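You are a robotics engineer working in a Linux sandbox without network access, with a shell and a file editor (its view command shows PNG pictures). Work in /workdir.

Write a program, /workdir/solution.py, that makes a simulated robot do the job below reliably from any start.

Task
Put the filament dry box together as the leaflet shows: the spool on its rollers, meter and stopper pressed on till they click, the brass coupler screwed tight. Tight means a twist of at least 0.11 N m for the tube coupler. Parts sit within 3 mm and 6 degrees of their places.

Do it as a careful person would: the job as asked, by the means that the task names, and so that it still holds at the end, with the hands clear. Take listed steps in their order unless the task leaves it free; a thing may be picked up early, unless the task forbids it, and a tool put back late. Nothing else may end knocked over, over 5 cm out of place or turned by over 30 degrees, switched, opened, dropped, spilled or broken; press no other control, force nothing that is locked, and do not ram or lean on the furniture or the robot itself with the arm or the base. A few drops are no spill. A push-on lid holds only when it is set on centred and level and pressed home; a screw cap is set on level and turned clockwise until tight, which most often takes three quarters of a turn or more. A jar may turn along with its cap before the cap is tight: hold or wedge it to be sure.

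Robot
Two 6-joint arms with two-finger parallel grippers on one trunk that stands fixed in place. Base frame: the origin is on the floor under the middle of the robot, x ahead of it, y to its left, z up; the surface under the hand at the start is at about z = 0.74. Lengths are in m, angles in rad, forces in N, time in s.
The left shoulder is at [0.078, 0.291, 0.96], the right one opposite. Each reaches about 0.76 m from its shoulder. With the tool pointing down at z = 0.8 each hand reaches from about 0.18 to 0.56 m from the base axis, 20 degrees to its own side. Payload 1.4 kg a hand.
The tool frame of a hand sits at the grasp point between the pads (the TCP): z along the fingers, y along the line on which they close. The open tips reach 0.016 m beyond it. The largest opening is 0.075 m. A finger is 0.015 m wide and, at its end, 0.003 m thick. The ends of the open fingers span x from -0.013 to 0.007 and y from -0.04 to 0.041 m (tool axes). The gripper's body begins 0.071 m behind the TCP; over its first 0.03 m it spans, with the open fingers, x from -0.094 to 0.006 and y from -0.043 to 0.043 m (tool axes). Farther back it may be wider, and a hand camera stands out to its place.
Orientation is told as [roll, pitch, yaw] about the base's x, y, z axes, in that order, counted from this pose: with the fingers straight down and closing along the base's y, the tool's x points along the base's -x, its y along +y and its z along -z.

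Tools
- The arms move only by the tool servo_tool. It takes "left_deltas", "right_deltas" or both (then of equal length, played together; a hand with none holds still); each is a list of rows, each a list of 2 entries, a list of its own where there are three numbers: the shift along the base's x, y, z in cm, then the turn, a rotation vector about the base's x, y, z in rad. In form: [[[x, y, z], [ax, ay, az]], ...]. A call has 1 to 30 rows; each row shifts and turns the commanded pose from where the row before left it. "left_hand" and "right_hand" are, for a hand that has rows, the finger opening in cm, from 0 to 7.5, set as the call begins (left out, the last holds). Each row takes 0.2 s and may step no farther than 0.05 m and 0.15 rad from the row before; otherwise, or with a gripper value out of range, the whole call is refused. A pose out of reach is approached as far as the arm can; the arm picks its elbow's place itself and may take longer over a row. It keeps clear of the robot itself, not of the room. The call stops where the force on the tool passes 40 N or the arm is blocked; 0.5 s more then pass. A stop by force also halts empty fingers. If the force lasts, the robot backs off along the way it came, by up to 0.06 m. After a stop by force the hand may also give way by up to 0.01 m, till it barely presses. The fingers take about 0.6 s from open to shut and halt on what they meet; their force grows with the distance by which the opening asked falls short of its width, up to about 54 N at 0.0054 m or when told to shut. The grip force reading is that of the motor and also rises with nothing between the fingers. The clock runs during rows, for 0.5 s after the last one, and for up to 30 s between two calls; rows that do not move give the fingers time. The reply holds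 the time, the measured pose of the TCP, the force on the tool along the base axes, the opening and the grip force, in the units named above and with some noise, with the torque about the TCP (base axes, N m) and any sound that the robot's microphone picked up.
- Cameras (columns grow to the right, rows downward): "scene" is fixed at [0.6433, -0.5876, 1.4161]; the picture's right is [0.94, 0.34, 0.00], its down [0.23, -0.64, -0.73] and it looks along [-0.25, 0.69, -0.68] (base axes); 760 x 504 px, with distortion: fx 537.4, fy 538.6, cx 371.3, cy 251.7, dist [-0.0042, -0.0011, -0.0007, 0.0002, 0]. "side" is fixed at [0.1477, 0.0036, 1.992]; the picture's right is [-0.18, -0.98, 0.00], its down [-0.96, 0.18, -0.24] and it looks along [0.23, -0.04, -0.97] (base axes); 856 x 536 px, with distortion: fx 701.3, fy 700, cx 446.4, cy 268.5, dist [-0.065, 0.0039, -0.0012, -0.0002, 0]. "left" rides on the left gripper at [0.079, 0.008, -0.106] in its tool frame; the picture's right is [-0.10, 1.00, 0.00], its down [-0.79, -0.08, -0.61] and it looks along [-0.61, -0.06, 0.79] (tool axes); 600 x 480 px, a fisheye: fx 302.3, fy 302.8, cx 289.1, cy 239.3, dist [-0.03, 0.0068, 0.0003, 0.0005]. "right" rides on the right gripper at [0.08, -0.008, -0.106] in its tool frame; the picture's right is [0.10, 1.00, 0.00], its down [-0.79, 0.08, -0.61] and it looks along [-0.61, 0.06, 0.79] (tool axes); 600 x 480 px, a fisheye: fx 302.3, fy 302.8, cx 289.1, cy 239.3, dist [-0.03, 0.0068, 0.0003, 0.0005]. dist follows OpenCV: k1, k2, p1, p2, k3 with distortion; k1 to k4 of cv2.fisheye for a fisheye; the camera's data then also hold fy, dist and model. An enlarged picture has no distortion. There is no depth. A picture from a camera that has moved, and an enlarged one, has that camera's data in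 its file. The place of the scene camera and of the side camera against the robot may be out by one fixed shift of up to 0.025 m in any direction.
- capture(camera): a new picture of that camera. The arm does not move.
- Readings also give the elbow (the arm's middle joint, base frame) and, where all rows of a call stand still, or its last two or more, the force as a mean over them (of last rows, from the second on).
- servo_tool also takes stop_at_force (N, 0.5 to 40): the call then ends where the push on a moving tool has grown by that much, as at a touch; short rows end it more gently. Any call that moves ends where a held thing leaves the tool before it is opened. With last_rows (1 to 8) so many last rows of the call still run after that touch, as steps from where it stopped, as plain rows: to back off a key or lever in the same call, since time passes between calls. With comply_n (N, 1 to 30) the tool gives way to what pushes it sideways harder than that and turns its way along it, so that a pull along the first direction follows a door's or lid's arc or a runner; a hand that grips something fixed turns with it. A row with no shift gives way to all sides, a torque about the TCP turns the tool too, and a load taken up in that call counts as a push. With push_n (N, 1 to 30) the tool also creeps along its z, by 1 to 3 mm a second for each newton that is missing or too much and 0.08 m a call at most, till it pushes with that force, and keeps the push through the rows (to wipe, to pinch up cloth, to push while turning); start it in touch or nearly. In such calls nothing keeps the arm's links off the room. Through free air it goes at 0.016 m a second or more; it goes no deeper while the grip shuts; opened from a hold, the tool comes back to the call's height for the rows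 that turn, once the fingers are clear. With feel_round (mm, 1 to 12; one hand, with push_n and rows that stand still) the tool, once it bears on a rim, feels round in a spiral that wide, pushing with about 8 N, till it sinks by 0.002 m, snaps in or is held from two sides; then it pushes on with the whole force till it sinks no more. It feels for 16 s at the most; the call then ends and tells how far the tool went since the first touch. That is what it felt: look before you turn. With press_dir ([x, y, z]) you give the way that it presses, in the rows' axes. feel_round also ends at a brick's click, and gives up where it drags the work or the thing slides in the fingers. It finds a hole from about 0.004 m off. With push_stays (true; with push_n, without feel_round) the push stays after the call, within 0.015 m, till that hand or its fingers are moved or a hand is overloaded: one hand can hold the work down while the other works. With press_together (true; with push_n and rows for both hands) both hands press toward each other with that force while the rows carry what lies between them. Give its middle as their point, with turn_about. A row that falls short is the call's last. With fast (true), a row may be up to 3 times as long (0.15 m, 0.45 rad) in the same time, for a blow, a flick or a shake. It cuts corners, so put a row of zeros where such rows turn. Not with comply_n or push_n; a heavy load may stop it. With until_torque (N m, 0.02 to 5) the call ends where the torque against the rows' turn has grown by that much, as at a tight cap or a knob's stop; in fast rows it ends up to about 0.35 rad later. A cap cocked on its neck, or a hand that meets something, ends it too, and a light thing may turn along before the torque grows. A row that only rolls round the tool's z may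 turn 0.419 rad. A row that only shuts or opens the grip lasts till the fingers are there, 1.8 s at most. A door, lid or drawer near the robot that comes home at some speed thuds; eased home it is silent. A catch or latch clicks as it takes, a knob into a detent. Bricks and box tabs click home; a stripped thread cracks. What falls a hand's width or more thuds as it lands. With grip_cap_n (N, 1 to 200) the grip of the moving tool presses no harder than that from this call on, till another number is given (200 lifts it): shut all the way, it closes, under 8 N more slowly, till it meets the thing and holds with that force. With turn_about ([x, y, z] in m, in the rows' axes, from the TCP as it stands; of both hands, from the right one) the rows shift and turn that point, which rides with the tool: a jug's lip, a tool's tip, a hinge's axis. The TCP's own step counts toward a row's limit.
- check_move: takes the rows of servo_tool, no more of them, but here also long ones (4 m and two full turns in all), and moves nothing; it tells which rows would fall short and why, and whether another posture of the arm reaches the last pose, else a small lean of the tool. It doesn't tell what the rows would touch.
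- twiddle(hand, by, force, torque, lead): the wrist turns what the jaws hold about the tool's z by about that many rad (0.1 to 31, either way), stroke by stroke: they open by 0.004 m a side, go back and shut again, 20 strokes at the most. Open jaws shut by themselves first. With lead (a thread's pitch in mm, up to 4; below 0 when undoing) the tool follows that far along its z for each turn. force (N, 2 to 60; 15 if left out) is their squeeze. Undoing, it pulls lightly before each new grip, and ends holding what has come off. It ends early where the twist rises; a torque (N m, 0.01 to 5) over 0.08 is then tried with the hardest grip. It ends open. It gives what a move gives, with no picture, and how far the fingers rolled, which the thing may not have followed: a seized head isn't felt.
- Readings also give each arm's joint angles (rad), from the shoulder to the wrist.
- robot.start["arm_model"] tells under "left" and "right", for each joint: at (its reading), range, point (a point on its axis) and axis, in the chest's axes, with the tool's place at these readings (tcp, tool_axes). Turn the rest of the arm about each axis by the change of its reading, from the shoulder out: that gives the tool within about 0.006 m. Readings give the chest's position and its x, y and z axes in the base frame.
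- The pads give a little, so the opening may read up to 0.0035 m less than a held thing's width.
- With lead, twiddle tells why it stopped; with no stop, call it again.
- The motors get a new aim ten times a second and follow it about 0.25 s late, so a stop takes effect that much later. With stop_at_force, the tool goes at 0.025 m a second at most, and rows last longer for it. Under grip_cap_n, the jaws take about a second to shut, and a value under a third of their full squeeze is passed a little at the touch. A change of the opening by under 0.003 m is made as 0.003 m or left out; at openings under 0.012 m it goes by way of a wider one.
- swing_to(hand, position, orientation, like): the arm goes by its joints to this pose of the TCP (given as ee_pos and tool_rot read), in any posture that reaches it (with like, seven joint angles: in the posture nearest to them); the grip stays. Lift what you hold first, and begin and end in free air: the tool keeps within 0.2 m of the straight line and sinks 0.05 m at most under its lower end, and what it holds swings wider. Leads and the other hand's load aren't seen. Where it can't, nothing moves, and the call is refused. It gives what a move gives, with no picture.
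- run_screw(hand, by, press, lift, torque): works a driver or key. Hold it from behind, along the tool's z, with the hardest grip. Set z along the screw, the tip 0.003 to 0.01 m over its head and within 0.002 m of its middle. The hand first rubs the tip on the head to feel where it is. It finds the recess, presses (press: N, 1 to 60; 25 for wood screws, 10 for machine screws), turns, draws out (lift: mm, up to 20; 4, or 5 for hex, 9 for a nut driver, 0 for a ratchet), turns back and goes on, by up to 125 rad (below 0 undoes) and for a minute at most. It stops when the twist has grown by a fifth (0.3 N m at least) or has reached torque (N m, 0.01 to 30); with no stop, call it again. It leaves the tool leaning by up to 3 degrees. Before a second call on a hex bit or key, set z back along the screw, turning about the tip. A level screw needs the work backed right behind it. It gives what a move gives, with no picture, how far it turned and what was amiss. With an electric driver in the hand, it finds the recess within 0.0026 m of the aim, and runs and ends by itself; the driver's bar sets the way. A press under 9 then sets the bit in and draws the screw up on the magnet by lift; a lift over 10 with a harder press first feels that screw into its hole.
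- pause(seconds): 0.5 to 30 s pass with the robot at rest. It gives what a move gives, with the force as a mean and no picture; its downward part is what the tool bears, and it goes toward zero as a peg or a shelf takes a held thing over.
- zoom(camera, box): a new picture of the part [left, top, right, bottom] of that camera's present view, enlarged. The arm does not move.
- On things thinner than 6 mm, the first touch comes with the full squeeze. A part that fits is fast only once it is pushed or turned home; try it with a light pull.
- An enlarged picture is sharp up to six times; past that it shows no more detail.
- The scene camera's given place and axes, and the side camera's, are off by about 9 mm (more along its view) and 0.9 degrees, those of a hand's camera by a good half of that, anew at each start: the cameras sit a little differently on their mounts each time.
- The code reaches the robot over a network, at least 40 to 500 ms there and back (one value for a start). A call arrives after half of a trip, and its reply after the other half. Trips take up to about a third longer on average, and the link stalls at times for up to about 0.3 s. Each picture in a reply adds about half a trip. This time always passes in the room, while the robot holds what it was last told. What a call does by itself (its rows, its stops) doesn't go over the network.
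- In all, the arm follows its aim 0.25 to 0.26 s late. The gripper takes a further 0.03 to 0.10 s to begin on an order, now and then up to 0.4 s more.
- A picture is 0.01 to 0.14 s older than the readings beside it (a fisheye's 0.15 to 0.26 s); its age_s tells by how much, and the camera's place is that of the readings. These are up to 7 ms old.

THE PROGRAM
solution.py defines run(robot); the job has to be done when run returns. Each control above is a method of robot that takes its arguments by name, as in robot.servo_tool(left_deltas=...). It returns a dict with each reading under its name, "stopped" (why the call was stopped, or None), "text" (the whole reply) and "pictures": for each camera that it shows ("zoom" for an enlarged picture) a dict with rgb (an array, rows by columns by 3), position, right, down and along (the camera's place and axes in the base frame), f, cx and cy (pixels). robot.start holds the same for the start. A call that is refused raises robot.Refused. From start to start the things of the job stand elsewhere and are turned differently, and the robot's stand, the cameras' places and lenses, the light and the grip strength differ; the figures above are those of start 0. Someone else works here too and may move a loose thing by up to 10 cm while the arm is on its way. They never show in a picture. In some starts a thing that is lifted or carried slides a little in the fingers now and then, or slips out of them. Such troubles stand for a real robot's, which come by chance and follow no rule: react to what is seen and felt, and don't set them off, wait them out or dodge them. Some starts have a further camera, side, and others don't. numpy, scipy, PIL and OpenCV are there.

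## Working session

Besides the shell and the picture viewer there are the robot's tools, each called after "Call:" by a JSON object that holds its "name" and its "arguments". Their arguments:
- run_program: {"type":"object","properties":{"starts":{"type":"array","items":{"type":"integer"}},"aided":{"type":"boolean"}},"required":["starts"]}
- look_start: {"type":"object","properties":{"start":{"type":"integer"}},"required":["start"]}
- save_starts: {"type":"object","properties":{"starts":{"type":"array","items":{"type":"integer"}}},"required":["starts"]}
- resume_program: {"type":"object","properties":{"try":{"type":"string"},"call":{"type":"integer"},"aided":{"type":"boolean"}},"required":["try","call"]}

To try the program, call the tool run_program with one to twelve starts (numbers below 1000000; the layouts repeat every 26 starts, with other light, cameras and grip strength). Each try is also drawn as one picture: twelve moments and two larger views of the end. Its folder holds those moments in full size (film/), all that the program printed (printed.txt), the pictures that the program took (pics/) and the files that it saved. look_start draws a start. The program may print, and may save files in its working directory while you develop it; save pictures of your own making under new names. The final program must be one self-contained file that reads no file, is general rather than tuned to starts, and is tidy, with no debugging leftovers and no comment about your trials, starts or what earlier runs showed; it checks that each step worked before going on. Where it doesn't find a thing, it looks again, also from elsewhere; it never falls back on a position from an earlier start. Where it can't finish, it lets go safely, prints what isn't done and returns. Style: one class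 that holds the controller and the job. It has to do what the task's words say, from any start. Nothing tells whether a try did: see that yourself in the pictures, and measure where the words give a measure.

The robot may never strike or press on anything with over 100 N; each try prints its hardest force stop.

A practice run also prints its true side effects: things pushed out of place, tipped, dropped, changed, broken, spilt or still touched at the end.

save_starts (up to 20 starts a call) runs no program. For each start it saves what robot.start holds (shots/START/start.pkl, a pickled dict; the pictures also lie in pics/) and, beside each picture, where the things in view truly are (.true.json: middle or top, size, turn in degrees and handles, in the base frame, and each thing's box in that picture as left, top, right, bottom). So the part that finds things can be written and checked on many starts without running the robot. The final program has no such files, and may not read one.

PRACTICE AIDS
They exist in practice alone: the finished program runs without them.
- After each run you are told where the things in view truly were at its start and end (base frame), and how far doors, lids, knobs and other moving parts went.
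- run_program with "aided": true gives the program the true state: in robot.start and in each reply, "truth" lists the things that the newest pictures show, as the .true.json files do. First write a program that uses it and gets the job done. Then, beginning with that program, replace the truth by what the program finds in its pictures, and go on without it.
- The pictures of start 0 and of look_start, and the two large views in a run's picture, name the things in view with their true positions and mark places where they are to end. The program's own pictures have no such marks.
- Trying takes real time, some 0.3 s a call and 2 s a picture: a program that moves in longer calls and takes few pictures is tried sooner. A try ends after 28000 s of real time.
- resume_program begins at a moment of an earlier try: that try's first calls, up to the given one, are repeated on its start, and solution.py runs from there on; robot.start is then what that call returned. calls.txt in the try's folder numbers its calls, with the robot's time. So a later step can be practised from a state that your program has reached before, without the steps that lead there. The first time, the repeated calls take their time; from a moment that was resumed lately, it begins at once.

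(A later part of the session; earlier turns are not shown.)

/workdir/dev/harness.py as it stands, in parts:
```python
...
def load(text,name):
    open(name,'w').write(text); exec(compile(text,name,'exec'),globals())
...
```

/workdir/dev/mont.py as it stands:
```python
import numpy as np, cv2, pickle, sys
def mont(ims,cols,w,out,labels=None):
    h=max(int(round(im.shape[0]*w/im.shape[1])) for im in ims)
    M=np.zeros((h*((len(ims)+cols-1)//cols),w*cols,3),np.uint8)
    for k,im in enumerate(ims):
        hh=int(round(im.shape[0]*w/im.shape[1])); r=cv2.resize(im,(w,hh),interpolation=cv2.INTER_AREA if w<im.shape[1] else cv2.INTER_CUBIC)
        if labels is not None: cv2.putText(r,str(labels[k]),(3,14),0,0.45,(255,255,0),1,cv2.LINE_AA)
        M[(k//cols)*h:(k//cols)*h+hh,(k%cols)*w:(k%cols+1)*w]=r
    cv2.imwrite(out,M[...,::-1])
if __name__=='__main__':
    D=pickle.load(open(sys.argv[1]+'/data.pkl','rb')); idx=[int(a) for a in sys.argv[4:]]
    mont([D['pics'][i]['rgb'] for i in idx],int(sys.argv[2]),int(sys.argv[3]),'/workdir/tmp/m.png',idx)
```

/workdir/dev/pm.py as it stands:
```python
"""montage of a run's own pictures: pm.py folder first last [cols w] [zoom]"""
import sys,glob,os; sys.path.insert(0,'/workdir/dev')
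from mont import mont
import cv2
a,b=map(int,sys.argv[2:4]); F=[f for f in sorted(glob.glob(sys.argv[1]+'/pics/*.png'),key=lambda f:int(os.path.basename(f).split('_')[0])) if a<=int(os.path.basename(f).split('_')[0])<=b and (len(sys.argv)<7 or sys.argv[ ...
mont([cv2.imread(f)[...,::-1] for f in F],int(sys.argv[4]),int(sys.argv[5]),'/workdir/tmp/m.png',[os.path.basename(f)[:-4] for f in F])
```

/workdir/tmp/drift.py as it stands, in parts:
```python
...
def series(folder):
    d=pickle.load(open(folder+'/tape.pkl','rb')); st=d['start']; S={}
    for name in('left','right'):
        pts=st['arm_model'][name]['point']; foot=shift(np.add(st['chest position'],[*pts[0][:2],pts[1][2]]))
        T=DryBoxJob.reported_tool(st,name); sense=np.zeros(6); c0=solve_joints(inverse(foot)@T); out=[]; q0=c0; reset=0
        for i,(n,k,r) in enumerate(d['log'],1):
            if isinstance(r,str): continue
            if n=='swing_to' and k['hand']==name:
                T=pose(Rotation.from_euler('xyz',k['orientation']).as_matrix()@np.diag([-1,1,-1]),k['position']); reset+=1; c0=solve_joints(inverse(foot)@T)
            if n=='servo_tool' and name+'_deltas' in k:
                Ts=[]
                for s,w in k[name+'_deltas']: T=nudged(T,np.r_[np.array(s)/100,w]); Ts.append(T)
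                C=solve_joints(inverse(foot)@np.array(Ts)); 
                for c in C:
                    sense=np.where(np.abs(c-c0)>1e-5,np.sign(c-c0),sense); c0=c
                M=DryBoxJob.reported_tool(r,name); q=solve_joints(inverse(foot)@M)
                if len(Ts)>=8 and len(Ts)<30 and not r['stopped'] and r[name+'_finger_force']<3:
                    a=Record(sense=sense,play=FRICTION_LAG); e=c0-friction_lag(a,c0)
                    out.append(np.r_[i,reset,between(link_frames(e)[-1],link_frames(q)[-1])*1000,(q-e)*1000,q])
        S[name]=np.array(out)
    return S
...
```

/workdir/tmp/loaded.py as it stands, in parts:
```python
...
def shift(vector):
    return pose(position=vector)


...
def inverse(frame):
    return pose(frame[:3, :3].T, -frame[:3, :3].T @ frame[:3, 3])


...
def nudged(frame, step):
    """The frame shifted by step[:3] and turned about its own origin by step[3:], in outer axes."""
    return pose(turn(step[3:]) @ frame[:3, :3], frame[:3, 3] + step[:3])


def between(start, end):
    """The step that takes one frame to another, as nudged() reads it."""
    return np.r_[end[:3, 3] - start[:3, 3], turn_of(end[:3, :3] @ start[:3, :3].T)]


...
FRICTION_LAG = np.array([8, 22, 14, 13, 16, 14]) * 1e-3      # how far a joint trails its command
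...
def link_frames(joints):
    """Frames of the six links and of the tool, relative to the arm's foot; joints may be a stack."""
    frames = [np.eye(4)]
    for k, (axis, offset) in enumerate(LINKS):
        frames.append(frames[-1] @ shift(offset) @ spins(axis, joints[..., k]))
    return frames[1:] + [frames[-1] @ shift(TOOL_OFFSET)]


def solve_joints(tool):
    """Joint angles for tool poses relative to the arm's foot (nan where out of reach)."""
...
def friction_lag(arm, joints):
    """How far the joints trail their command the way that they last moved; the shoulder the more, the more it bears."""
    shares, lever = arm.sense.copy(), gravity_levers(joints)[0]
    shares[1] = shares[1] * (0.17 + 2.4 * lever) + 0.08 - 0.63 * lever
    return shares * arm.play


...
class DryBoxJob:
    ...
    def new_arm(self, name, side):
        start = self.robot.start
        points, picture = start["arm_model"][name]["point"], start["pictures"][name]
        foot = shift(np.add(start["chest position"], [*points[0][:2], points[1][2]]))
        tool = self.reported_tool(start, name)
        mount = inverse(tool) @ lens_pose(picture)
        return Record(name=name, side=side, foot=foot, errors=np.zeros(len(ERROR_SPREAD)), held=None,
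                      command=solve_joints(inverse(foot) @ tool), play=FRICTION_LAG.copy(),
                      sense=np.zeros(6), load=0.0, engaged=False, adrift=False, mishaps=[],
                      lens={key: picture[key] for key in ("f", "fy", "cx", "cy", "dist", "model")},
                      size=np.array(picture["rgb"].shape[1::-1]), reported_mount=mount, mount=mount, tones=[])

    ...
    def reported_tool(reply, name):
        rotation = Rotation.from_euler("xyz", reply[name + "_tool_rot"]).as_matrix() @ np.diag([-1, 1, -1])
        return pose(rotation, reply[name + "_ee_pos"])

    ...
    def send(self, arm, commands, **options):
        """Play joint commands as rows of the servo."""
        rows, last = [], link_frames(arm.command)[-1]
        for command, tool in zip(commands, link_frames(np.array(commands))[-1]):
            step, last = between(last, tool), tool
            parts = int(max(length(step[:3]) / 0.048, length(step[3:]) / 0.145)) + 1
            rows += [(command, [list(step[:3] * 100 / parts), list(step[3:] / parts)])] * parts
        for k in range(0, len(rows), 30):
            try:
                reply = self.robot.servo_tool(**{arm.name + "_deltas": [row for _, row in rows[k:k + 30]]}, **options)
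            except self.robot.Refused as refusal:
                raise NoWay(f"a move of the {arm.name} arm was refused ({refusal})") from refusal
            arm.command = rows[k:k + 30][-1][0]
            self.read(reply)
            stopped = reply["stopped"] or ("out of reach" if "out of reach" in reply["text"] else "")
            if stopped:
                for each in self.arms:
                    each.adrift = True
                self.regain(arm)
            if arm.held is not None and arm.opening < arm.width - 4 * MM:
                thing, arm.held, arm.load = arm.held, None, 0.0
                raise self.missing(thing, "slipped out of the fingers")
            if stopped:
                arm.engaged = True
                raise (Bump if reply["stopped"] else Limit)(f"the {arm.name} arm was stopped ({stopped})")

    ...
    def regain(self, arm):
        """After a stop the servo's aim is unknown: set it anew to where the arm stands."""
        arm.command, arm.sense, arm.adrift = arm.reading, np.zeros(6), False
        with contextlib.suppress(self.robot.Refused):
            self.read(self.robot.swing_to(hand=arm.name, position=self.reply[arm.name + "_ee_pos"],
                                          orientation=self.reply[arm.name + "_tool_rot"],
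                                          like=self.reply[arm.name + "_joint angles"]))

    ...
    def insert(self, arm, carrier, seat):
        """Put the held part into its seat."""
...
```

```bash
cd /workdir && cat > tmp/drift2.py <<'EOF'
import sys; sys.path.insert(0,'/workdir/dev'); sys.path.insert(0,'/workdir/tmp')
from drift import *
np.set_printoptions(precision=1,suppress=True,linewidth=200)
A=series(sys.argv[1])[sys.argv[2]]
for a in A: print(int(a[0]),int(a[1]),a[2:8],a[8:14].round(),a[14:].round(1))
EOF
python3 tmp/drift2.py runs/037_start54 left;  python3 tmp/drift2.py runs/034_start61 left
```

```text
1 0 [-1.9 -0.9 -0.8 -4.3 11.4  0.6] [-0.  3.  2.  6.  5. -1.] [0.8 0.2 1.6 1.4 0.  0. ]
21 0 [-0.3 -0.8  1.2 -3.9 -1.9  2.7] [-2. -3. -1.  0. -1. -5.] [-0.4  0.   1.6  1.2 -0.  -1.3]
28 0 [-2.  -0.5  1.  -2.5  0.5  1.1] [-4. -5. -0.  6. -2. -5.] [-0.4 -0.2  1.9  1.5  0.1  2. ]
30 0 [-1.7 -0.5 -2.3 -1.3  5.5 -2.2] [-1. -5. 15. -6. -4. -0.] [-0.4  0.5  1.   1.2 -0.2  1.8]
35 0 [-0.2  1.2  0.7  2.6 -4.6 -0. ] [ 2. -4.  1. -1.  2.  3.] [-0.1  0.1  1.5  1.4 -0.2 -0.9]
37 0 [-0.1  0.  -1.   1.1  4.3  0. ] [-1.  3. -2.  3.  2. -0.] [ 0.2  0.4  1.2  1.3 -0.2 -1.7]
39 0 [-1.5 -1.3 -0.2 -1.3  4.5  1.4] [-0. -4.  6.  2.  2. -2.] [ 0.8  0.2  1.6  1.4 -0.   0. ]
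116 0 [-2.6  0.2 -1.1  4.4  1.1 -0.4] [-3. -6. 15. -5.  4. -0.] [-0.6  1.   1.1  0.4  0.2 -0.2]
141 0 [ 0.6  1.1 -1.5  3.  -1.6 -1.2] [2. 2. 0. 0. 2. 5.] [-0.5  1.   1.   0.8 -0.6  0.9]
143 0 [-0.8  1.   2.3  3.2  0.1 -0.7] [-1. -5. -1.  9.  1. -0.] [-1.1  0.8  1.2  1.   0.2 -0.5]
186 0 [ -3.9  -0.5  -2.3 -12.   16.2   1. ] [  2.  -5.  19.  -5. -18.  -1.] [-0.5  1.   0.9  1.1  0.1 -0.4]
188 0 [-1.2  0.6 -0.4 -1.6  3.7  0.4] [ 3.  2. -0.  2.  2.  3.] [ 0.8  0.2  1.6  1.4 -0.   0. ]
285 0 [ 0.2  0.8  0.7 -7.5  2.9  0.9] [ 4. -4.  3. -1. -8. -2.] [-0.8  0.5  1.5  0.6  0.5 -0.6]
287 0 [ 0.3  3.7 -0.1  9.8  1.3  1.6] [ 5.  1. -1.  0.  8.  6.] [-0.1  0.7  1.6  0.5  0.4 -0.8]
316 0 [-0.2  3.7  0.7 13.4 -8.   6.8] [ 1. -9. 12. -3. 17.  2.] [-0.5  0.6  1.2  0.9 -0.   0.1]
329 0 [-1.8  2.1 -3.1  6.8  8.2 -0.2] [ 2. -5. 20. -4.  2.  3.] [-0.4  0.8  0.8  1.2 -0.2  0.6]
331 0 [-2.4  1.7 -0.4 -1.6  3.1  0.9] [9. 2. 0. 1. 2. 8.] [ 0.8  0.2  1.6  1.4 -0.   0. ]
449 0 [-3.7  2.3 -5.4  8.  13.3 -5. ] [  1. -12.  43. -14.   2.   6.] [-0.4  0.8  0.8  1.5 -0.3  1.3]
481 0 [-3.1  2.7 -3.2  3.8  9.   0.5] [  3. -13.  36. -11.   1.   3.] [-0.3  0.8  0.8  1.5 -0.5  1.4]
515 0 [-3.9  3.6 -2.8 10.5  7.2 -0.2] [  3. -17.  38. -10.   8.   4.] [-0.3  0.8  0.9  1.5 -0.7  1.5]
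545 0 [-3.1  2.9 -3.   7.8  5.4 -1.7] [  2. -14.  35. -11.   6.   5.] [-0.2  0.8  0.8  1.5 -0.7  1.6]
578 0 [-2.9  3.6 -2.2  1.5  7.5 -1.4] [  6. -15.  35.  -9.  -1.   8.] [-0.3  0.8  0.8  1.5 -0.5  1.4]
611 0 [-3.4  3.3 -2.4  5.7  8.3 -3.7] [  4. -10.  27.  -1.   4.  10.] [-0.3  0.8  0.9  1.5 -0.7  1.6]
644 0 [-2.4  3.7 -2.3  4.6  7.  -0.4] [  5. -13.  31.  -7.   2.   6.] [-0.3  0.8  0.8  1.5 -0.5  1.4]
678 0 [-2.4  3.4 -2.4  8.5  8.6 -4.2] [ 4. -2. 12.  7.  6. 10.] [-0.3  0.8  0.8  1.5 -0.7  1.6]
709 0 [ 1.   2.9  0.4 -6.9 -3.3 -3.5] [  9. -10.  14. -13.  -9.  10.] [-0.5  0.4  1.4  0.8  0.2 -0.4]
711 0 [-2.2  3.6 -2.2 -6.4 -1.3 -4.9] [  5. -34.  67. -43.  -6.  11.] [-0.6  0.7  1.   1.3  0.5 -1.2]
717 0 [-0.7  2.  -0.2 -8.6 -7.8 -6.2] [  4. -26.  45. -35.  -4.  11.] [-0.6  0.7  1.1  1.2  0.5 -1.2]
732 0 [-2.1  4.1 -4.1 -1.1  5.3 -0.2] [  7. -16.  41. -23.  -5.   6.] [-0.6  0.6  1.2  1.1  0.4 -1. ]
734 0 [-1.2  2.3 -1.9 -8.6 -1.1  3.3] [12.  8. -1. -1. -7.  9.] [ 0.8  0.2  1.6  1.4 -0.   0.1]
1 0 [-1.8  1.3 -0.4 10.3 16.6 -1.4] [-3.  3. -0.  2. 19. -2.] [0.8 0.2 1.6 1.4 0.  0. ]
21 0 [ 0.1  1.5  0.7  4.2 -3.2 -5.2] [ 5.  2. -6.  5.  0. 12.] [ 0.2 -0.3  2.   1.1 -0.5 -1.1]
24 0 [-0.3  1.9 -2.   6.1  4.7 -1.9] [ 3.  1.  7. -1.  2.  5.] [-0.6  0.2  1.5  1.3  0.2 -1.2]
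27 0 [-0.9  0.2  0.2 -3.2  2.  -0.3] [ 2. -1.  1.  3. -4.  2.] [-0.1  0.   1.5  1.3 -0.1 -0.4]
31 0 [-0.2  0.3 -0.1 -1.6  4.6 -0.6] [ 2.  5. -7.  7. -3.  2.] [-0.2  0.6  0.9  1.4 -0.3 -0.3]
33 0 [ 0.9  1.  -0.3  3.7 -2.9 -1.2] [ 1.  0.  2. -2.  4.  4.] [-0.6  0.5  1.   1.3 -0.   0.8]
35 0 [-0.4  1.1 -0.4  4.3  5.6  0.2] [ 1.  4. -2.  5.  3.  1.] [-0.1  0.4  1.4  1.4  0.1  0.8]
37 0 [ 1.7  0.1 -0.7 -2.5 -3.4  1.3] [-1.  4. -2. -2. -4. -3.] [ 0.8  0.2  1.6  1.3  0.  -0.1]
148 0 [ -1.2  -2.9  -1.3 -13.1   8.   -4.8] [ -1.   3.   0.   3. -15.  -0.] [-0.2  0.7  1.   1.2  0.  -0.1]
164 0 [-0.6  2.4 -1.9 16.5  8.   6.7] [-1.  7. -5.  9. 16. -3.] [-0.2  0.5  1.3  1.1  0.1 -0.2]
166 0 [ 1.7 -1.2  0.5 -4.3 -0.8 -1.3] [-5.  4. -6.  5. -4. -4.] [ 0.8  0.2  1.6  1.3  0.  -0.1]
228 0 [ 2.   0.5 -0.7  3.6  3.3  3.7] [  1.  15. -26.  15.   3.  -1.] [-0.4  0.9  1.   0.9  0.1 -0.4]
238 0 [ 2.2 -1.5 -0.5 -6.1  2.9 -5.1] [-8.  8. -6.  5. -2. -3.] [ 0.8  0.2  1.6  1.3  0.  -0.1]
307 0 [-0.  -0.8 -0.9  5.3 -1.4  0.1] [-3.  6. -5.  3.  5. -1.] [-0.8  0.7  1.2  0.9  0.4  1.6]
312 0 [ 0.9  0.1  0.   2.  -1.7 -1.3] [-0.  3. -5.  1.  2.  1.] [-0.1  0.6  1.1  1.4 -0.2  1.4]
329 0 [ -0.4  -3.9  -0.8 -15.5   9.4  -0.4] [ -2.   8.  -8.   5. -17.  -6.] [-0.3  0.4  1.4  1.   0.1 -0.4]
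331 0 [ 1.7 -0.5  1.  -4.3  3.6 13.1] [ -1.   9. -14.  12.   7. -14.] [-0.5 -0.1  2.3  0.1  0.4 -0.4]
374 0 [ 2.  -0.9  1.5 -0.6 -0.4  4.5] [  0.   8. -18.  11.   3.  -4.] [-0.6  0.5  1.5  0.4  0.4 -0.5]
376 0 [ 0.4 -1.1 -0.7  3.1  8.4 -0.2] [  1.   7. -13.  14.  -4.  -2.] [-0.8  0.4  2.3 -0.2  0.1 -0.2]
407 0 [  3.3   0.4   1.1  -3.8  -2.  -15.5] [  7.   9. -17.   4. -17.  15.] [-0.4  0.6  1.3  0.6  0.  -0.1]
423 0 [ 0.8  0.2 -1.1  0.5  6.8 -0.5] [  2.  13. -21.  14.  -4.   1.] [-0.5  0.8  0.8  1.   0.4 -0.7]
425 0 [ 2.  -2.5 -0.6 -3.2  5.1 -0.4] [-11.   4.  -1.   4.   1. -10.] [ 0.8  0.2  1.6  1.3  0.  -0.1]
520 0 [ 1.4  0.3 -0.5  7.5  3.2  4. ] [ -0.   8. -11.   9.   7.  -1.] [-0.5  0.1  2.5 -0.   0.1 -0.2]
551 0 [ 1.  -1.5 -0.3  3.5 -2.4  2.2] [ -4.   8. -14.   2.   5.  -5.] [-0.2  1.   0.5  1.4 -0.5  1. ]
553 0 [ 1.6 -1.5 -2.8  2.1  6.7  5.3] [ -0.  24. -33.  23.  -0.  -9.] [-0.6  0.8  1.   1.1  0.8 -1.3]
579 0 [  3.   -0.6   0.4   1.9 -13.1   4.5] [ -2.  -7.  12. -23.   4.  -8.] [-0.1  1.   0.5  1.5 -0.8  1.4]
581 0 [ 0.4 -1.5 -0.7  1.5 12.3  2.2] [ -1.  20. -35.  29.  -3.  -6.] [-0.5  0.7  1.1  0.9  0.6 -1. ]
609 0 [ 0.5 -1.4  0.1  3.1 -1.8  2.6] [-4.  1. -2. -4.  4. -7.] [-0.2  1.   0.5  1.5 -0.6  1.3]
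611 0 [ 1.5 -1.9 -1.6  4.4  6.6 -0.3] [ -2.  21. -30.  18.   1.  -2.] [-0.5  0.7  1.   1.   0.6 -1. ]
635 0 [ 1.7 -2.2 -0.1  8.1  1.   3.3] [ -6.  26. -51.  22.  10.  -9.] [-0.2  1.   0.5  1.4 -0.6  1.2]
663 0 [ 0.9 -2.7 -0.5  5.1 -3.2  3.9] [ -7.  -5.  11. -18.   7. -13.] [-0.1  1.   0.5  1.5 -0.7  1.3]
665 0 [ 1.3 -2.1 -2.5  3.7  9.8  3.6] [ -2.  26. -37.  26.   1.  -7.] [-0.5  0.7  1.   1.   0.6 -1. ]
693 0 [ 1.2 -3.5 -0.6  2.3 -2.1  0.6] [ -8.  12. -21.   3.   4.  -9.] [-0.2  1.   0.5  1.4 -0.5  1.1]
695 0 [ 1.1 -2.1 -1.2  3.9 10.   2.5] [ -2.  23. -38.  29.   1.  -6.] [-0.5  0.7  1.1  0.9  0.6 -1. ]
754 0 [ 0.5 -2.4  0.6  4.2 -1.5  4.7] [ -6.  -4.   5. -11.   6. -14.] [-0.1  1.   0.5  1.5 -0.8  1.4]
756 0 [ 1.4 -2.5 -0.7  2.3  8.7  1.5] [ -2.  25. -42.  29.  -0.  -5.] [-0.5  0.7  1.   1.   0.6 -1. ]
783 0 [ 1.  -1.9  0.3  2.9 -1.6  2.2] [ -5.  12. -25.   8.   5.  -7.] [-0.2  1.   0.5  1.4 -0.6  1.2]
816 0 [ 2.5 -4.6  2.7 -4.  -9.   4.2] [-10.   5. -11.  -5.   9. -10.] [-0.3  0.3  1.8  0.2 -0.1  0.1]
818 0 [ 1.1 -3.   0.2 -1.3  7.7  2.6] [ -2.  25. -49.  36.  -3. -10.] [-0.6  0.8  1.   1.   0.8 -1.2]
837 0 [ 2.  -3.4 -2.2  5.5  7.1  8.1] [ -5.  34. -53.  38.   6. -15.] [-0.6  0.7  1.1  0.9  0.7 -1.1]
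847 0 [ 0.9 -3.4  1.   3.1  8.4  3.3] [-14.  -3.   1.   7.   8. -17.] [ 0.8  0.2  1.6  1.3  0.  -0.1]
```

```bash
cd /workdir && cat > tmp/drift3.py <<'EOF'
import sys; sys.path.insert(0,'/workdir/dev')
from harness import *
def series(d,rule):
    st=d['start']; out=[]
    for name in('left','right'):
        pts=st['arm_model'][name]['point']; foot=shift(np.add(st['chest position'],[*pts[0][:2],pts[1][2]]))
        T=DryBoxJob.reported_tool(st,name); sense=np.zeros(6); c0=solve_joints(inverse(foot)@T); U=T.copy(); calls=0; rows=0
        for i,(n,k,r) in enumerate(d['log'],1):
            if isinstance(r,str): continue
            if n=='swing_to' and k['hand']==name: break
            if n=='servo_tool' and r['stopped']: break
            if n=='servo_tool' and name+'_deltas' in k:
                R=np.array([np.r_[np.array(s)/100,w] for s,w in k[name+'_deltas']]); Ts=[]
                for x in R: T=nudged(T,x); Ts.append(T)
                U=rule(U,R); calls+=1; rows+=len(R)
                for c in solve_joints(inverse(foot)@np.array(Ts)):
                    sense=np.where(np.abs(c-c0)>1e-5,np.sign(c-c0),sense); c0=c
                M=DryBoxJob.reported_tool(r,name); q=solve_joints(inverse(foot)@M)
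                if 8<=len(Ts)<30 and r[name+'_finger_force']<3:
                    a=Record(sense=sense,play=FRICTION_LAG); e=c0-friction_lag(a,c0)
                    out.append(np.r_[calls,rows,(between(foot@link_frames(e)[-1],M)-between(T,U))*1000])
    return np.array(out)
def rnd(ds,dr):
    def rule(U,R):
        for x in R: U=nudged(U,np.r_[np.round(x[:3],ds),np.round(x[3:],dr)])
        return U
    return rule
def percall(ds):
    def rule(U,R):
        for x in R: U=nudged(U,x)
        U=U.copy(); U[:3,3]=np.round(U[:3,3],ds); return U
    return rule
D=[pickle.load(open(f,'rb')) for f in sorted(glob.glob('runs/03[247]_*/tape.pkl'))]
np.set_printoptions(precision=2,suppress=True,linewidth=200)
for name,rule in [('exact',rnd(12,12)),('0.1mm,1mrad',rnd(4,3)),('.01mm,.1mrad',rnd(5,4)),('call .1mm',percall(4))]:
    A=np.concatenate([series(d,rule) for d in D])
    for lo,hi in((0,20),(20,100),(100,200),(200,300),(300,900)):
        B=A[(A[:,0]>=lo)&(A[:,0]<hi)]; print(name,lo,hi,len(B),'mean',np.nanmedian(B[:,2:],0),'rms',1.48*np.nanmedian(np.abs(B[:,2:]),0))
EOF
python3 tmp/drift3.py
```

```text
exact 0 20 446 mean [-0.79 -0.08 -0.54  0.15  3.59 -0.43] rms [1.33 1.09 1.44 4.44 6.37 3.04]
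exact 20 100 351 mean [-0.48 -0.12 -0.84  1.07  3.29 -0.6 ] rms [1.67 1.33 1.65 6.12 5.81 3.2 ]
exact 100 200 275 mean [-0.91 -0.31 -1.64  0.66  4.17 -0.39] rms [1.84 1.43 2.64 6.36 7.43 4.13]
exact 200 300 129 mean [-0.93 -0.43 -1.97 -0.29  3.83 -1.1 ] rms [2.06 2.3  2.96 7.12 7.04 3.31]
exact 300 900 127 mean [-0.2  -0.47 -1.37  0.49  2.44 -1.17] rms [1.86 2.63 2.9  7.6  6.36 4.94]
0.1mm,1mrad 0 20 446 mean [-0.74 -0.08 -0.58  0.1   3.45 -0.76] rms [1.3  1.   1.44 5.47 7.33 4.88]
0.1mm,1mrad 20 100 351 mean [-0.53  0.1  -0.79  0.27  4.88 -1.87] rms [1.34 1.16 1.35 8.84 9.52 9.12]
0.1mm,1mrad 100 200 275 mean [-0.78  0.03 -1.02 -0.47  5.74 -2.26] rms [ 1.37  1.12  1.85 10.45 12.19 12.88]
0.1mm,1mrad 200 300 129 mean [-0.59 -0.03 -1.03 -3.34  5.57  2.04] rms [ 1.12  1.25  1.62 16.95 11.5  14.52]
0.1mm,1mrad 300 900 127 mean [-0.52  0.2  -0.79  2.89  0.57  5.18] rms [ 1.44  1.42  1.61 23.21 17.78 25.96]
.01mm,.1mrad 0 20 446 mean [-0.79 -0.06 -0.54  0.2   3.55 -0.41] rms [1.35 1.1  1.44 4.4  6.39 3.15]
.01mm,.1mrad 20 100 351 mean [-0.48 -0.11 -0.88  1.32  2.83 -0.67] rms [1.66 1.35 1.75 6.18 5.44 3.28]
.01mm,.1mrad 100 200 275 mean [-0.9  -0.31 -1.7   0.64  4.11 -0.58] rms [1.82 1.38 2.58 6.02 7.55 4.33]
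.01mm,.1mrad 200 300 129 mean [-0.97 -0.47 -1.96 -0.39  3.51 -0.78] rms [2.07 2.12 3.03 7.12 6.92 3.56]
.01mm,.1mrad 300 900 127 mean [-0.32 -0.5  -1.38  1.01  2.14 -0.14] rms [1.96 2.35 2.96 7.6  6.66 4.67]
call .1mm 0 20 446 mean [-0.79 -0.07 -0.54  0.15  3.59 -0.43] rms [1.37 1.09 1.45 4.44 6.37 3.04]
call .1mm 20 100 351 mean [-0.5  -0.15 -0.81  1.07  3.29 -0.6 ] rms [1.7  1.35 1.69 6.12 5.81 3.2 ]
call .1mm 100 200 275 mean [-0.88 -0.44 -1.61  0.66  4.17 -0.39] rms [1.9  1.64 2.56 6.36 7.43 4.13]
call .1mm 200 300 129 mean [-1.03 -0.5  -1.68 -0.29  3.83 -1.1 ] rms [2.15 2.23 2.61 7.12 7.04 3.31]
call .1mm 300 900 127 mean [-0.25 -0.55 -1.26  0.49  2.44 -1.17] rms [2.24 2.69 2.74 7.6  6.36 4.94]
```

```bash
cd /workdir; awk '$1>430 && $1<690 {printf "%s:%s ", $1, substr($4,1,2)}' runs/047_start144/calls.txt; python3 dev/pm.py runs/047_start144 520 664 8 200
```

```text
431:se 432:se 433:se 434:se 435:zo 436:zo 437:se 438:se 439:se 440:se 441:se 442:zo 443:zo 444:se 445:se 446:se 447:se 448:se 449:zo 450:zo 451:se 452:se 453:se 454:se 455:se 456:zo 457:zo 458:se 459:se 460:se 461:se 462:se 463:zo 464:zo 465:se 466:se 467:se 468:se 469:se 470:se 471:zo 472:zo 473:se 474:zo 475:se 476:se 477:zo 478:se 479:se 480:se 481:se 482:se 483:se 484:zo 485:se 486:zo 487:se 488:se 489:se 490:zo 491:se 492:se 493:se 494:zo 495:se 496:zo 497:zo 498:se 499:zo 500:zo 501:se 502:se 503:se 504:se 505:se 506:zo 507:zo 508:se 509:se 510:se 511:se 512:zo 513:zo 514:se 515:se 516:se 517:se 518:se 519:zo 520:zo 521:se 522:se 523:se 524:se 525:se 526:zo 527:zo 528:se 529:se 530:se 531:se 532:se 533:zo 534:zo 535:se 536:se 537:se 538:se 539:se 540:se 541:se 542:se 543:zo 544:zo 545:se 546:zo 547:zo 548:se 549:se 550:se 551:se 552:zo 553:zo 554:se 555:zo 556:zo 557:se 558:se 559:zo 560:zo 561:se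 562:zo 563:zo 564:se 565:se 566:zo 567:zo 568:se 569:se 570:zo 571:zo 572:se 573:zo 574:zo 575:se 576:zo 577:zo 578:se 579:se 580:zo 581:zo 582:se 583:zo 584:zo 585:se 586:se 587:se 588:zo 589:zo 590:se 591:se 592:zo 593:zo 594:se 595:se 596:zo 597:se 598:zo 599:se 600:se 601:se 602:se 603:se 604:se 605:zo 606:se 607:ca 608:se 609:ca 610:se 611:ca 612:se 613:ca 614:se 615:zo 616:zo 617:se 618:zo 619:se 620:se 621:se 622:zo 623:se 624:se 625:se 626:zo 627:se 628:zo 629:zo 630:se 631:zo 632:zo 633:se 634:se 635:se 636:sw 637:se 638:zo 639:se 640:zo 641:se 642:se 643:se 644:se 645:se 646:se 647:zo 648:se 649:zo 650:se 651:se 652:se 653:se 654:zo 655:se 656:se 657:se 658:se 659:zo 660:se 661:zo 662:zo 663:se 664:zo 665:zo 666:se 667:zo 668:zo 669:se 670:se 671:se 672:zo 673:zo 674:se 675:se 676:se 677:se 678:se 679:se 680:se 681:se 682:se 683:se 684:se 685:se 686:zo 687:se 688:se 689:zo 
```

View /workdir/tmp/m.png

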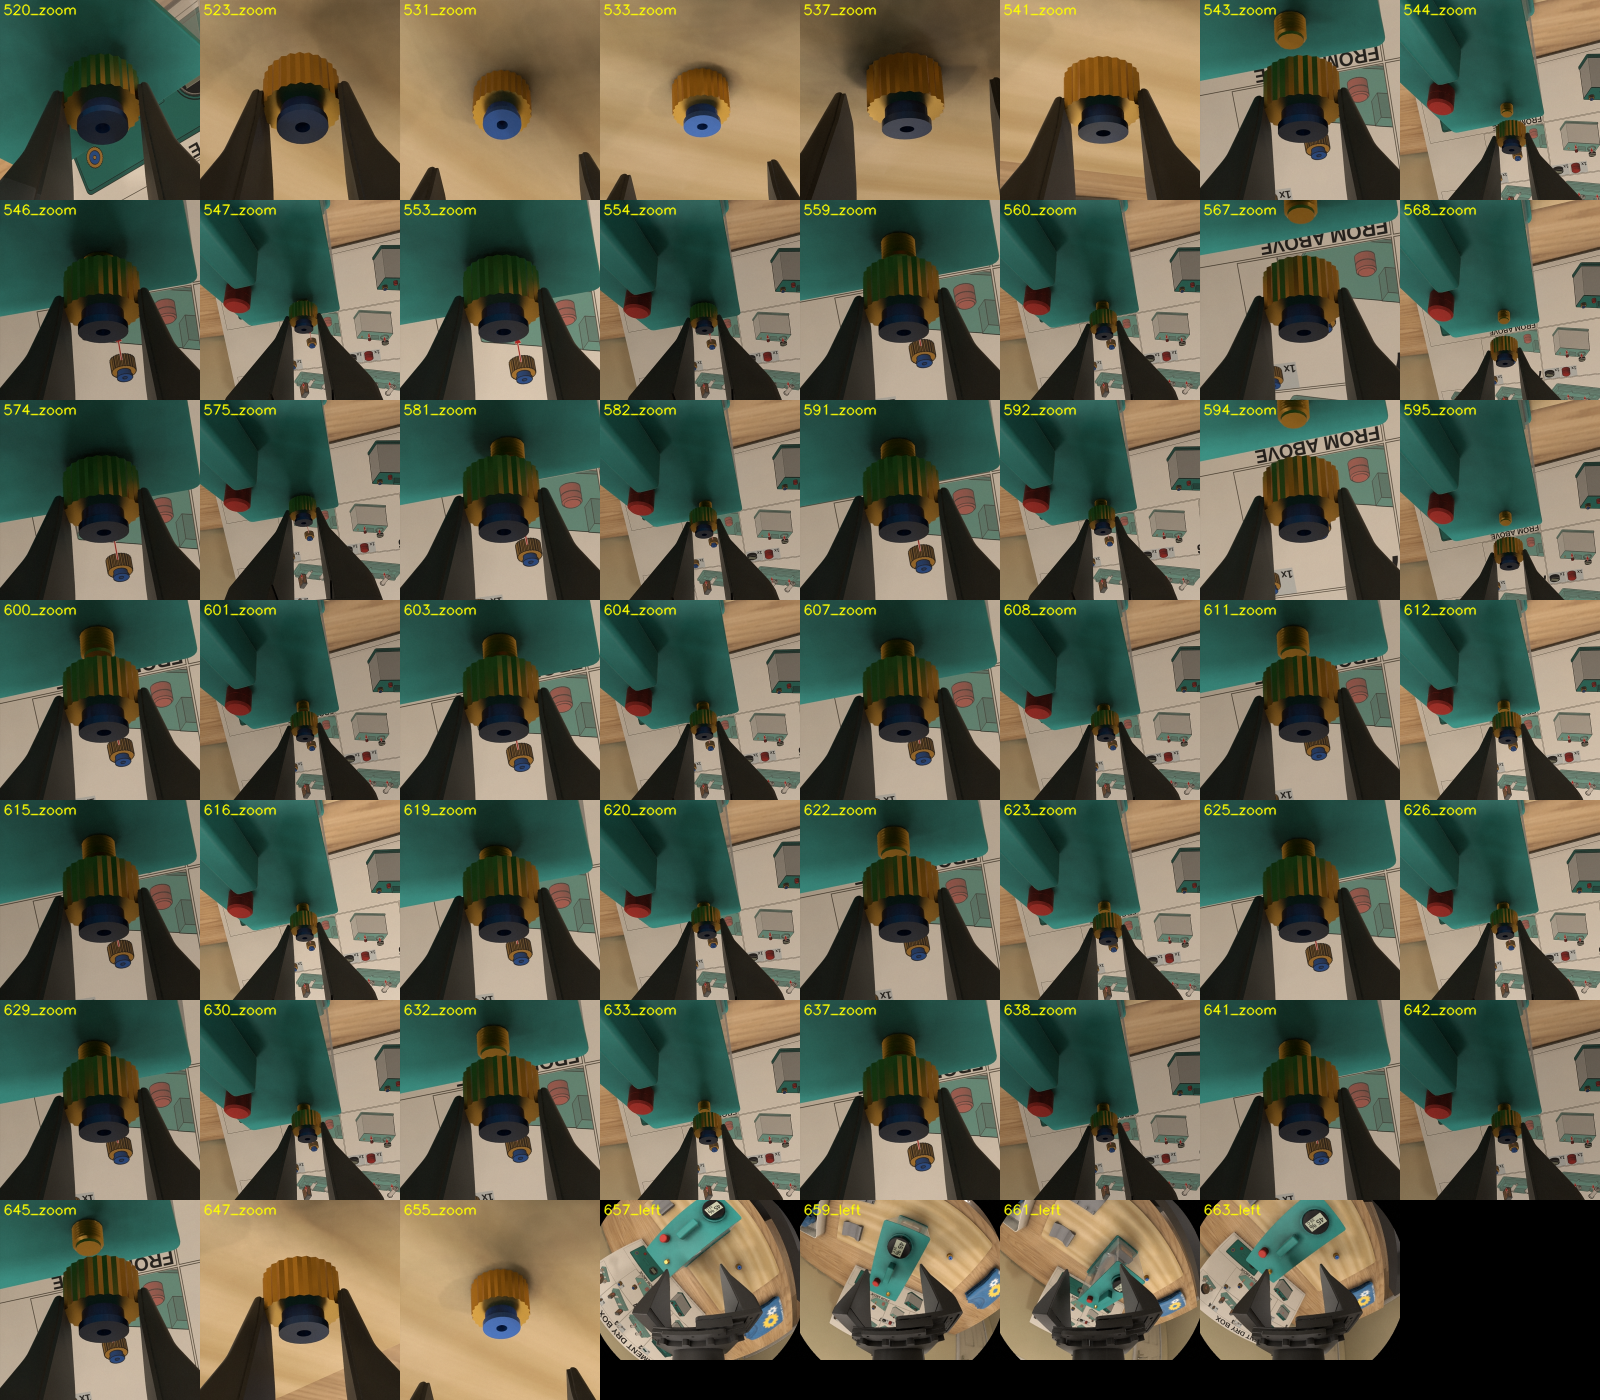

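```bash
cd /workdir && cat dev/edit.py; sed -n '/^PAINTS/,/^def likeness/p' src/b_fit.py; sed -n '/^def likeness/,/^def /p' src/b_fit.py; sed -n '/^def nudged/,/^def standing/p' src/a_geometry.py; ls runs/*/state_survey.pkl | wc -l; cat dev/sv.py; python3 --version; nproc; free -g | head -2
```

```text
def sub(p,*pairs):
    p='/workdir/src/'+p if '/' not in p else p
    s=open(p).read()
    for a,b in pairs:
        assert s.count(a)==1,(p,a,s.count(a)); s=s.replace(a,b)
    open(p,'w').write(s)
def replace_def(p,name,text):
    """replace a function/method (with decorators) by new text"""
    import re
    p='/workdir/src/'+p if '/' not in p else p
    L=open(p).read().split('\n'); i=[k for k,l in enumerate(L) if re.match(r'\s*def '+name+r'\(',l)]; assert len(i)==1,(name,i); i=i[0]
    ind=len(L[i])-len(L[i].lstrip()); j=i+1
    while j<len(L) and (not L[j].strip() or len(L[j])-len(L[j].lstrip())>ind): j+=1
    while not L[j-1].strip(): j-=1
    while L[i-1].strip().startswith('@'): i-=1
    new=text.strip('\n').split('\n') if text.strip() else []
    if not new and i>0 and not L[i-1].strip(): i-=1
    open(p,'w').write('\n'.join(L[:i]+new+L[j:]))
PAINTS = {
    "teal": ((-9, -0.30), (-0.35, 0.17), (-9, 9)),
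    "green": ((-9, -0.08), (-0.4, 0.1), (-9, 9)),      # teal, also through the hood's clear wall
    "red": ((0.6, 9), (-0.6, 0.4), (-9, 9)),
    "blue": ((-9, -0.04), (0.08, 9), (-9, 9)),
    "purple": ((0.12, 9), (0.05, 9), (-9, 9)),
    "brass": ((-9, 0.75), (-9, -0.48), (-9, 9)),
    "white": ((-0.05, 0.17), (-0.24, 0.1), (-1.7, 9)),
    "grey": ((-0.06, 0.2), (-0.3, 0.08), (-3, 0.25)),
    "granule": ((0.18, 0.6), (-0.8, -0.24), (-1.9, 0.1)),
    "black": ((-0.2, 0.42), (-0.6, 0.2), (-9, -0.8)),
    "display": ((-0.12, 0.09), (-0.33, -0.08), (-1.3, 9)),
    "card": ((0.18, 0.45), (-0.55, -0.2), (-1.7, 0.1)),
    "finger": ((-0.2, 0.2), (-0.33, 0.2), (-9, -0.35)),
    "paper": ((-0.05, 0.16), (-0.22, 0.1), (-0.6, 9)),
    "pale": ((0.08, 0.225), (-0.46, -0.22), (-0.5, 9)),
    "any": ((-9, 9), (-9, 9), (-9, 9)),
    "lit brass": ((-0.1, 0.75), (-9, -0.52), (-9, 9)),
    "lit white": ((-0.05, 0.15), (-0.13, 0.1), (0.03, 9)),
    "lit grey": ((-0.06, 0.15), (-0.125, 0.08), (-0.7, 0.2)),
    "lit granule": ((0.18, 0.6), (-0.8, -0.24), (-1.3, 0.1)),
    "lit card": ((0.18, 0.45), (-0.55, -0.2), (-1.2, 0.1)),
    "lit display": ((-0.12, 0.08), (-0.3, -0.08), (-0.6, 9)),
}
PAINT_NAMES = list(PAINTS)
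PAINT_RANGES = np.array(list(PAINTS.values()), np.float32)
WOOD_CHROMA = np.array([0.17, -0.31])


def wood_tone(rgb):
    """Log colour of the table's wood in a picture: the white balance and brightness reference."""
    tones = np.log(rgb[::4, ::4].reshape(-1, 3) + 4.0)
    red, blue = tones[:, 0] - tones[:, 1], tones[:, 2] - tones[:, 1]
    wood = tones[(red > 0.03) & (red < 0.36) & (blue < -0.14) & (blue > -0.55)]
    if len(wood) < 300:
        return None
    wood = wood[wood[:, 1] >= np.median(wood[:, 1])]
    green = np.median(wood[:, 1])
    red, blue = np.median(wood[:, [0, 2]] - wood[:, [1]], 0) - WOOD_CHROMA
    return np.array([green + red, green, green + blue], np.float32)


def likeness(tones, paint):
def likeness(tones, paint):
    """How well balanced log colours match a paint (an index into PAINTS), from 0 to 1."""
    features = np.stack([tones[..., 0] - tones[..., 1], tones[..., 2] - tones[..., 1], tones[..., 1]], -1)
    ranges = PAINT_RANGES[paint]
    inside = np.minimum(features - ranges[..., 0], ranges[..., 1] - features) / np.float32([0.06, 0.06, 0.3])
    return np.clip(0.5 + inside, 0, 1).min(-1)


def blurred(view, sigma):
def nudged(frame, step):
    """The frame shifted by step[:3] and turned about its own origin by step[3:], in outer axes."""
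    return pose(turn(step[3:]) @ frame[:3, :3], frame[:3, 3] + step[:3])


def between(start, end):
    """The step that takes one frame to another, as nudged() reads it."""
    return np.r_[end[:3, 3] - start[:3, 3], turn_of(end[:3, :3] @ start[:3, :3].T)]


def swing(start, end):
    """The shortest rotation that takes one direction to another."""
    axis = np.cross(start, end)
    return turn(unit(axis) * np.arctan2(length(axis), start @ end))


def ring(count):
    """Points on the unit circle, each far from those just before it."""
    angles = np.arange(count) * 2.4
    return np.c_[np.cos(angles), np.sin(angles)]


def heading(frame, axis=0):
    return np.arctan2(frame[1, axis], frame[0, axis])


def standing(position, yaw=0.0):
116
from harness import *
def load_survey(folder):
    d=pickle.load(open(folder+'/survey.pkl','rb'))
    arms={a['name']:Record(**a) for a in d['arms']}
    views=[]
    for v in d['views']:
        v=Record(**v); v.arm=arms[v.arm]; views.append(DryBoxJob.posed(v))
    return arms,views,d['truth'],d['base']
def aligned(truth,base):
    t=truth['base'][0]; d=(heading(base)-t['yaw']*DEG+np.pi/2)%np.pi-np.pi/2
    A=standing([*base[:2,3],0],d)@inverse(standing([*t['centre'][:2],0],0))
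    return {k:[dict(x,centre=carry(A,x['centre']),yaw=x['yaw']+d/DEG) for x in v] for k,v in truth.items()}
def offline(folder):
    """a job with the survey's state and no robot"""
    arms,views,truth,base=load_survey(folder); job=DryBoxJob.__new__(DryBoxJob)
    job.arms=[arms['left'],arms['right']]; job.views=views; job.random=np.random.default_rng(0); job.surveyed=True
    job.things={'base':Record(name='base',kind=KINDS['base'],pose=base,carrier=None)}
    p=folder+'/ident.pkl'
    if not os.path.exists(p):
        for n in ("hood","leaflet", "spool", "basket", "meter", "stopper", "coupler", "roller 1", "roller 2", "cartridge 1", "cartridge 2"): job.identify(n)
        pickle.dump({n:t.pose for n,t in job.things.items()},open(p,'wb'))
    job.things={n:Record(name=n,kind=KINDS[n.split()[0]],pose=f,carrier=None) for n,f in pickle.load(open(p,'rb')).items()}
    return job
Python 3.13.15
2
               total        used        free      shared  buff/cache   available
Mem:               3           0           3           0           0           3
```

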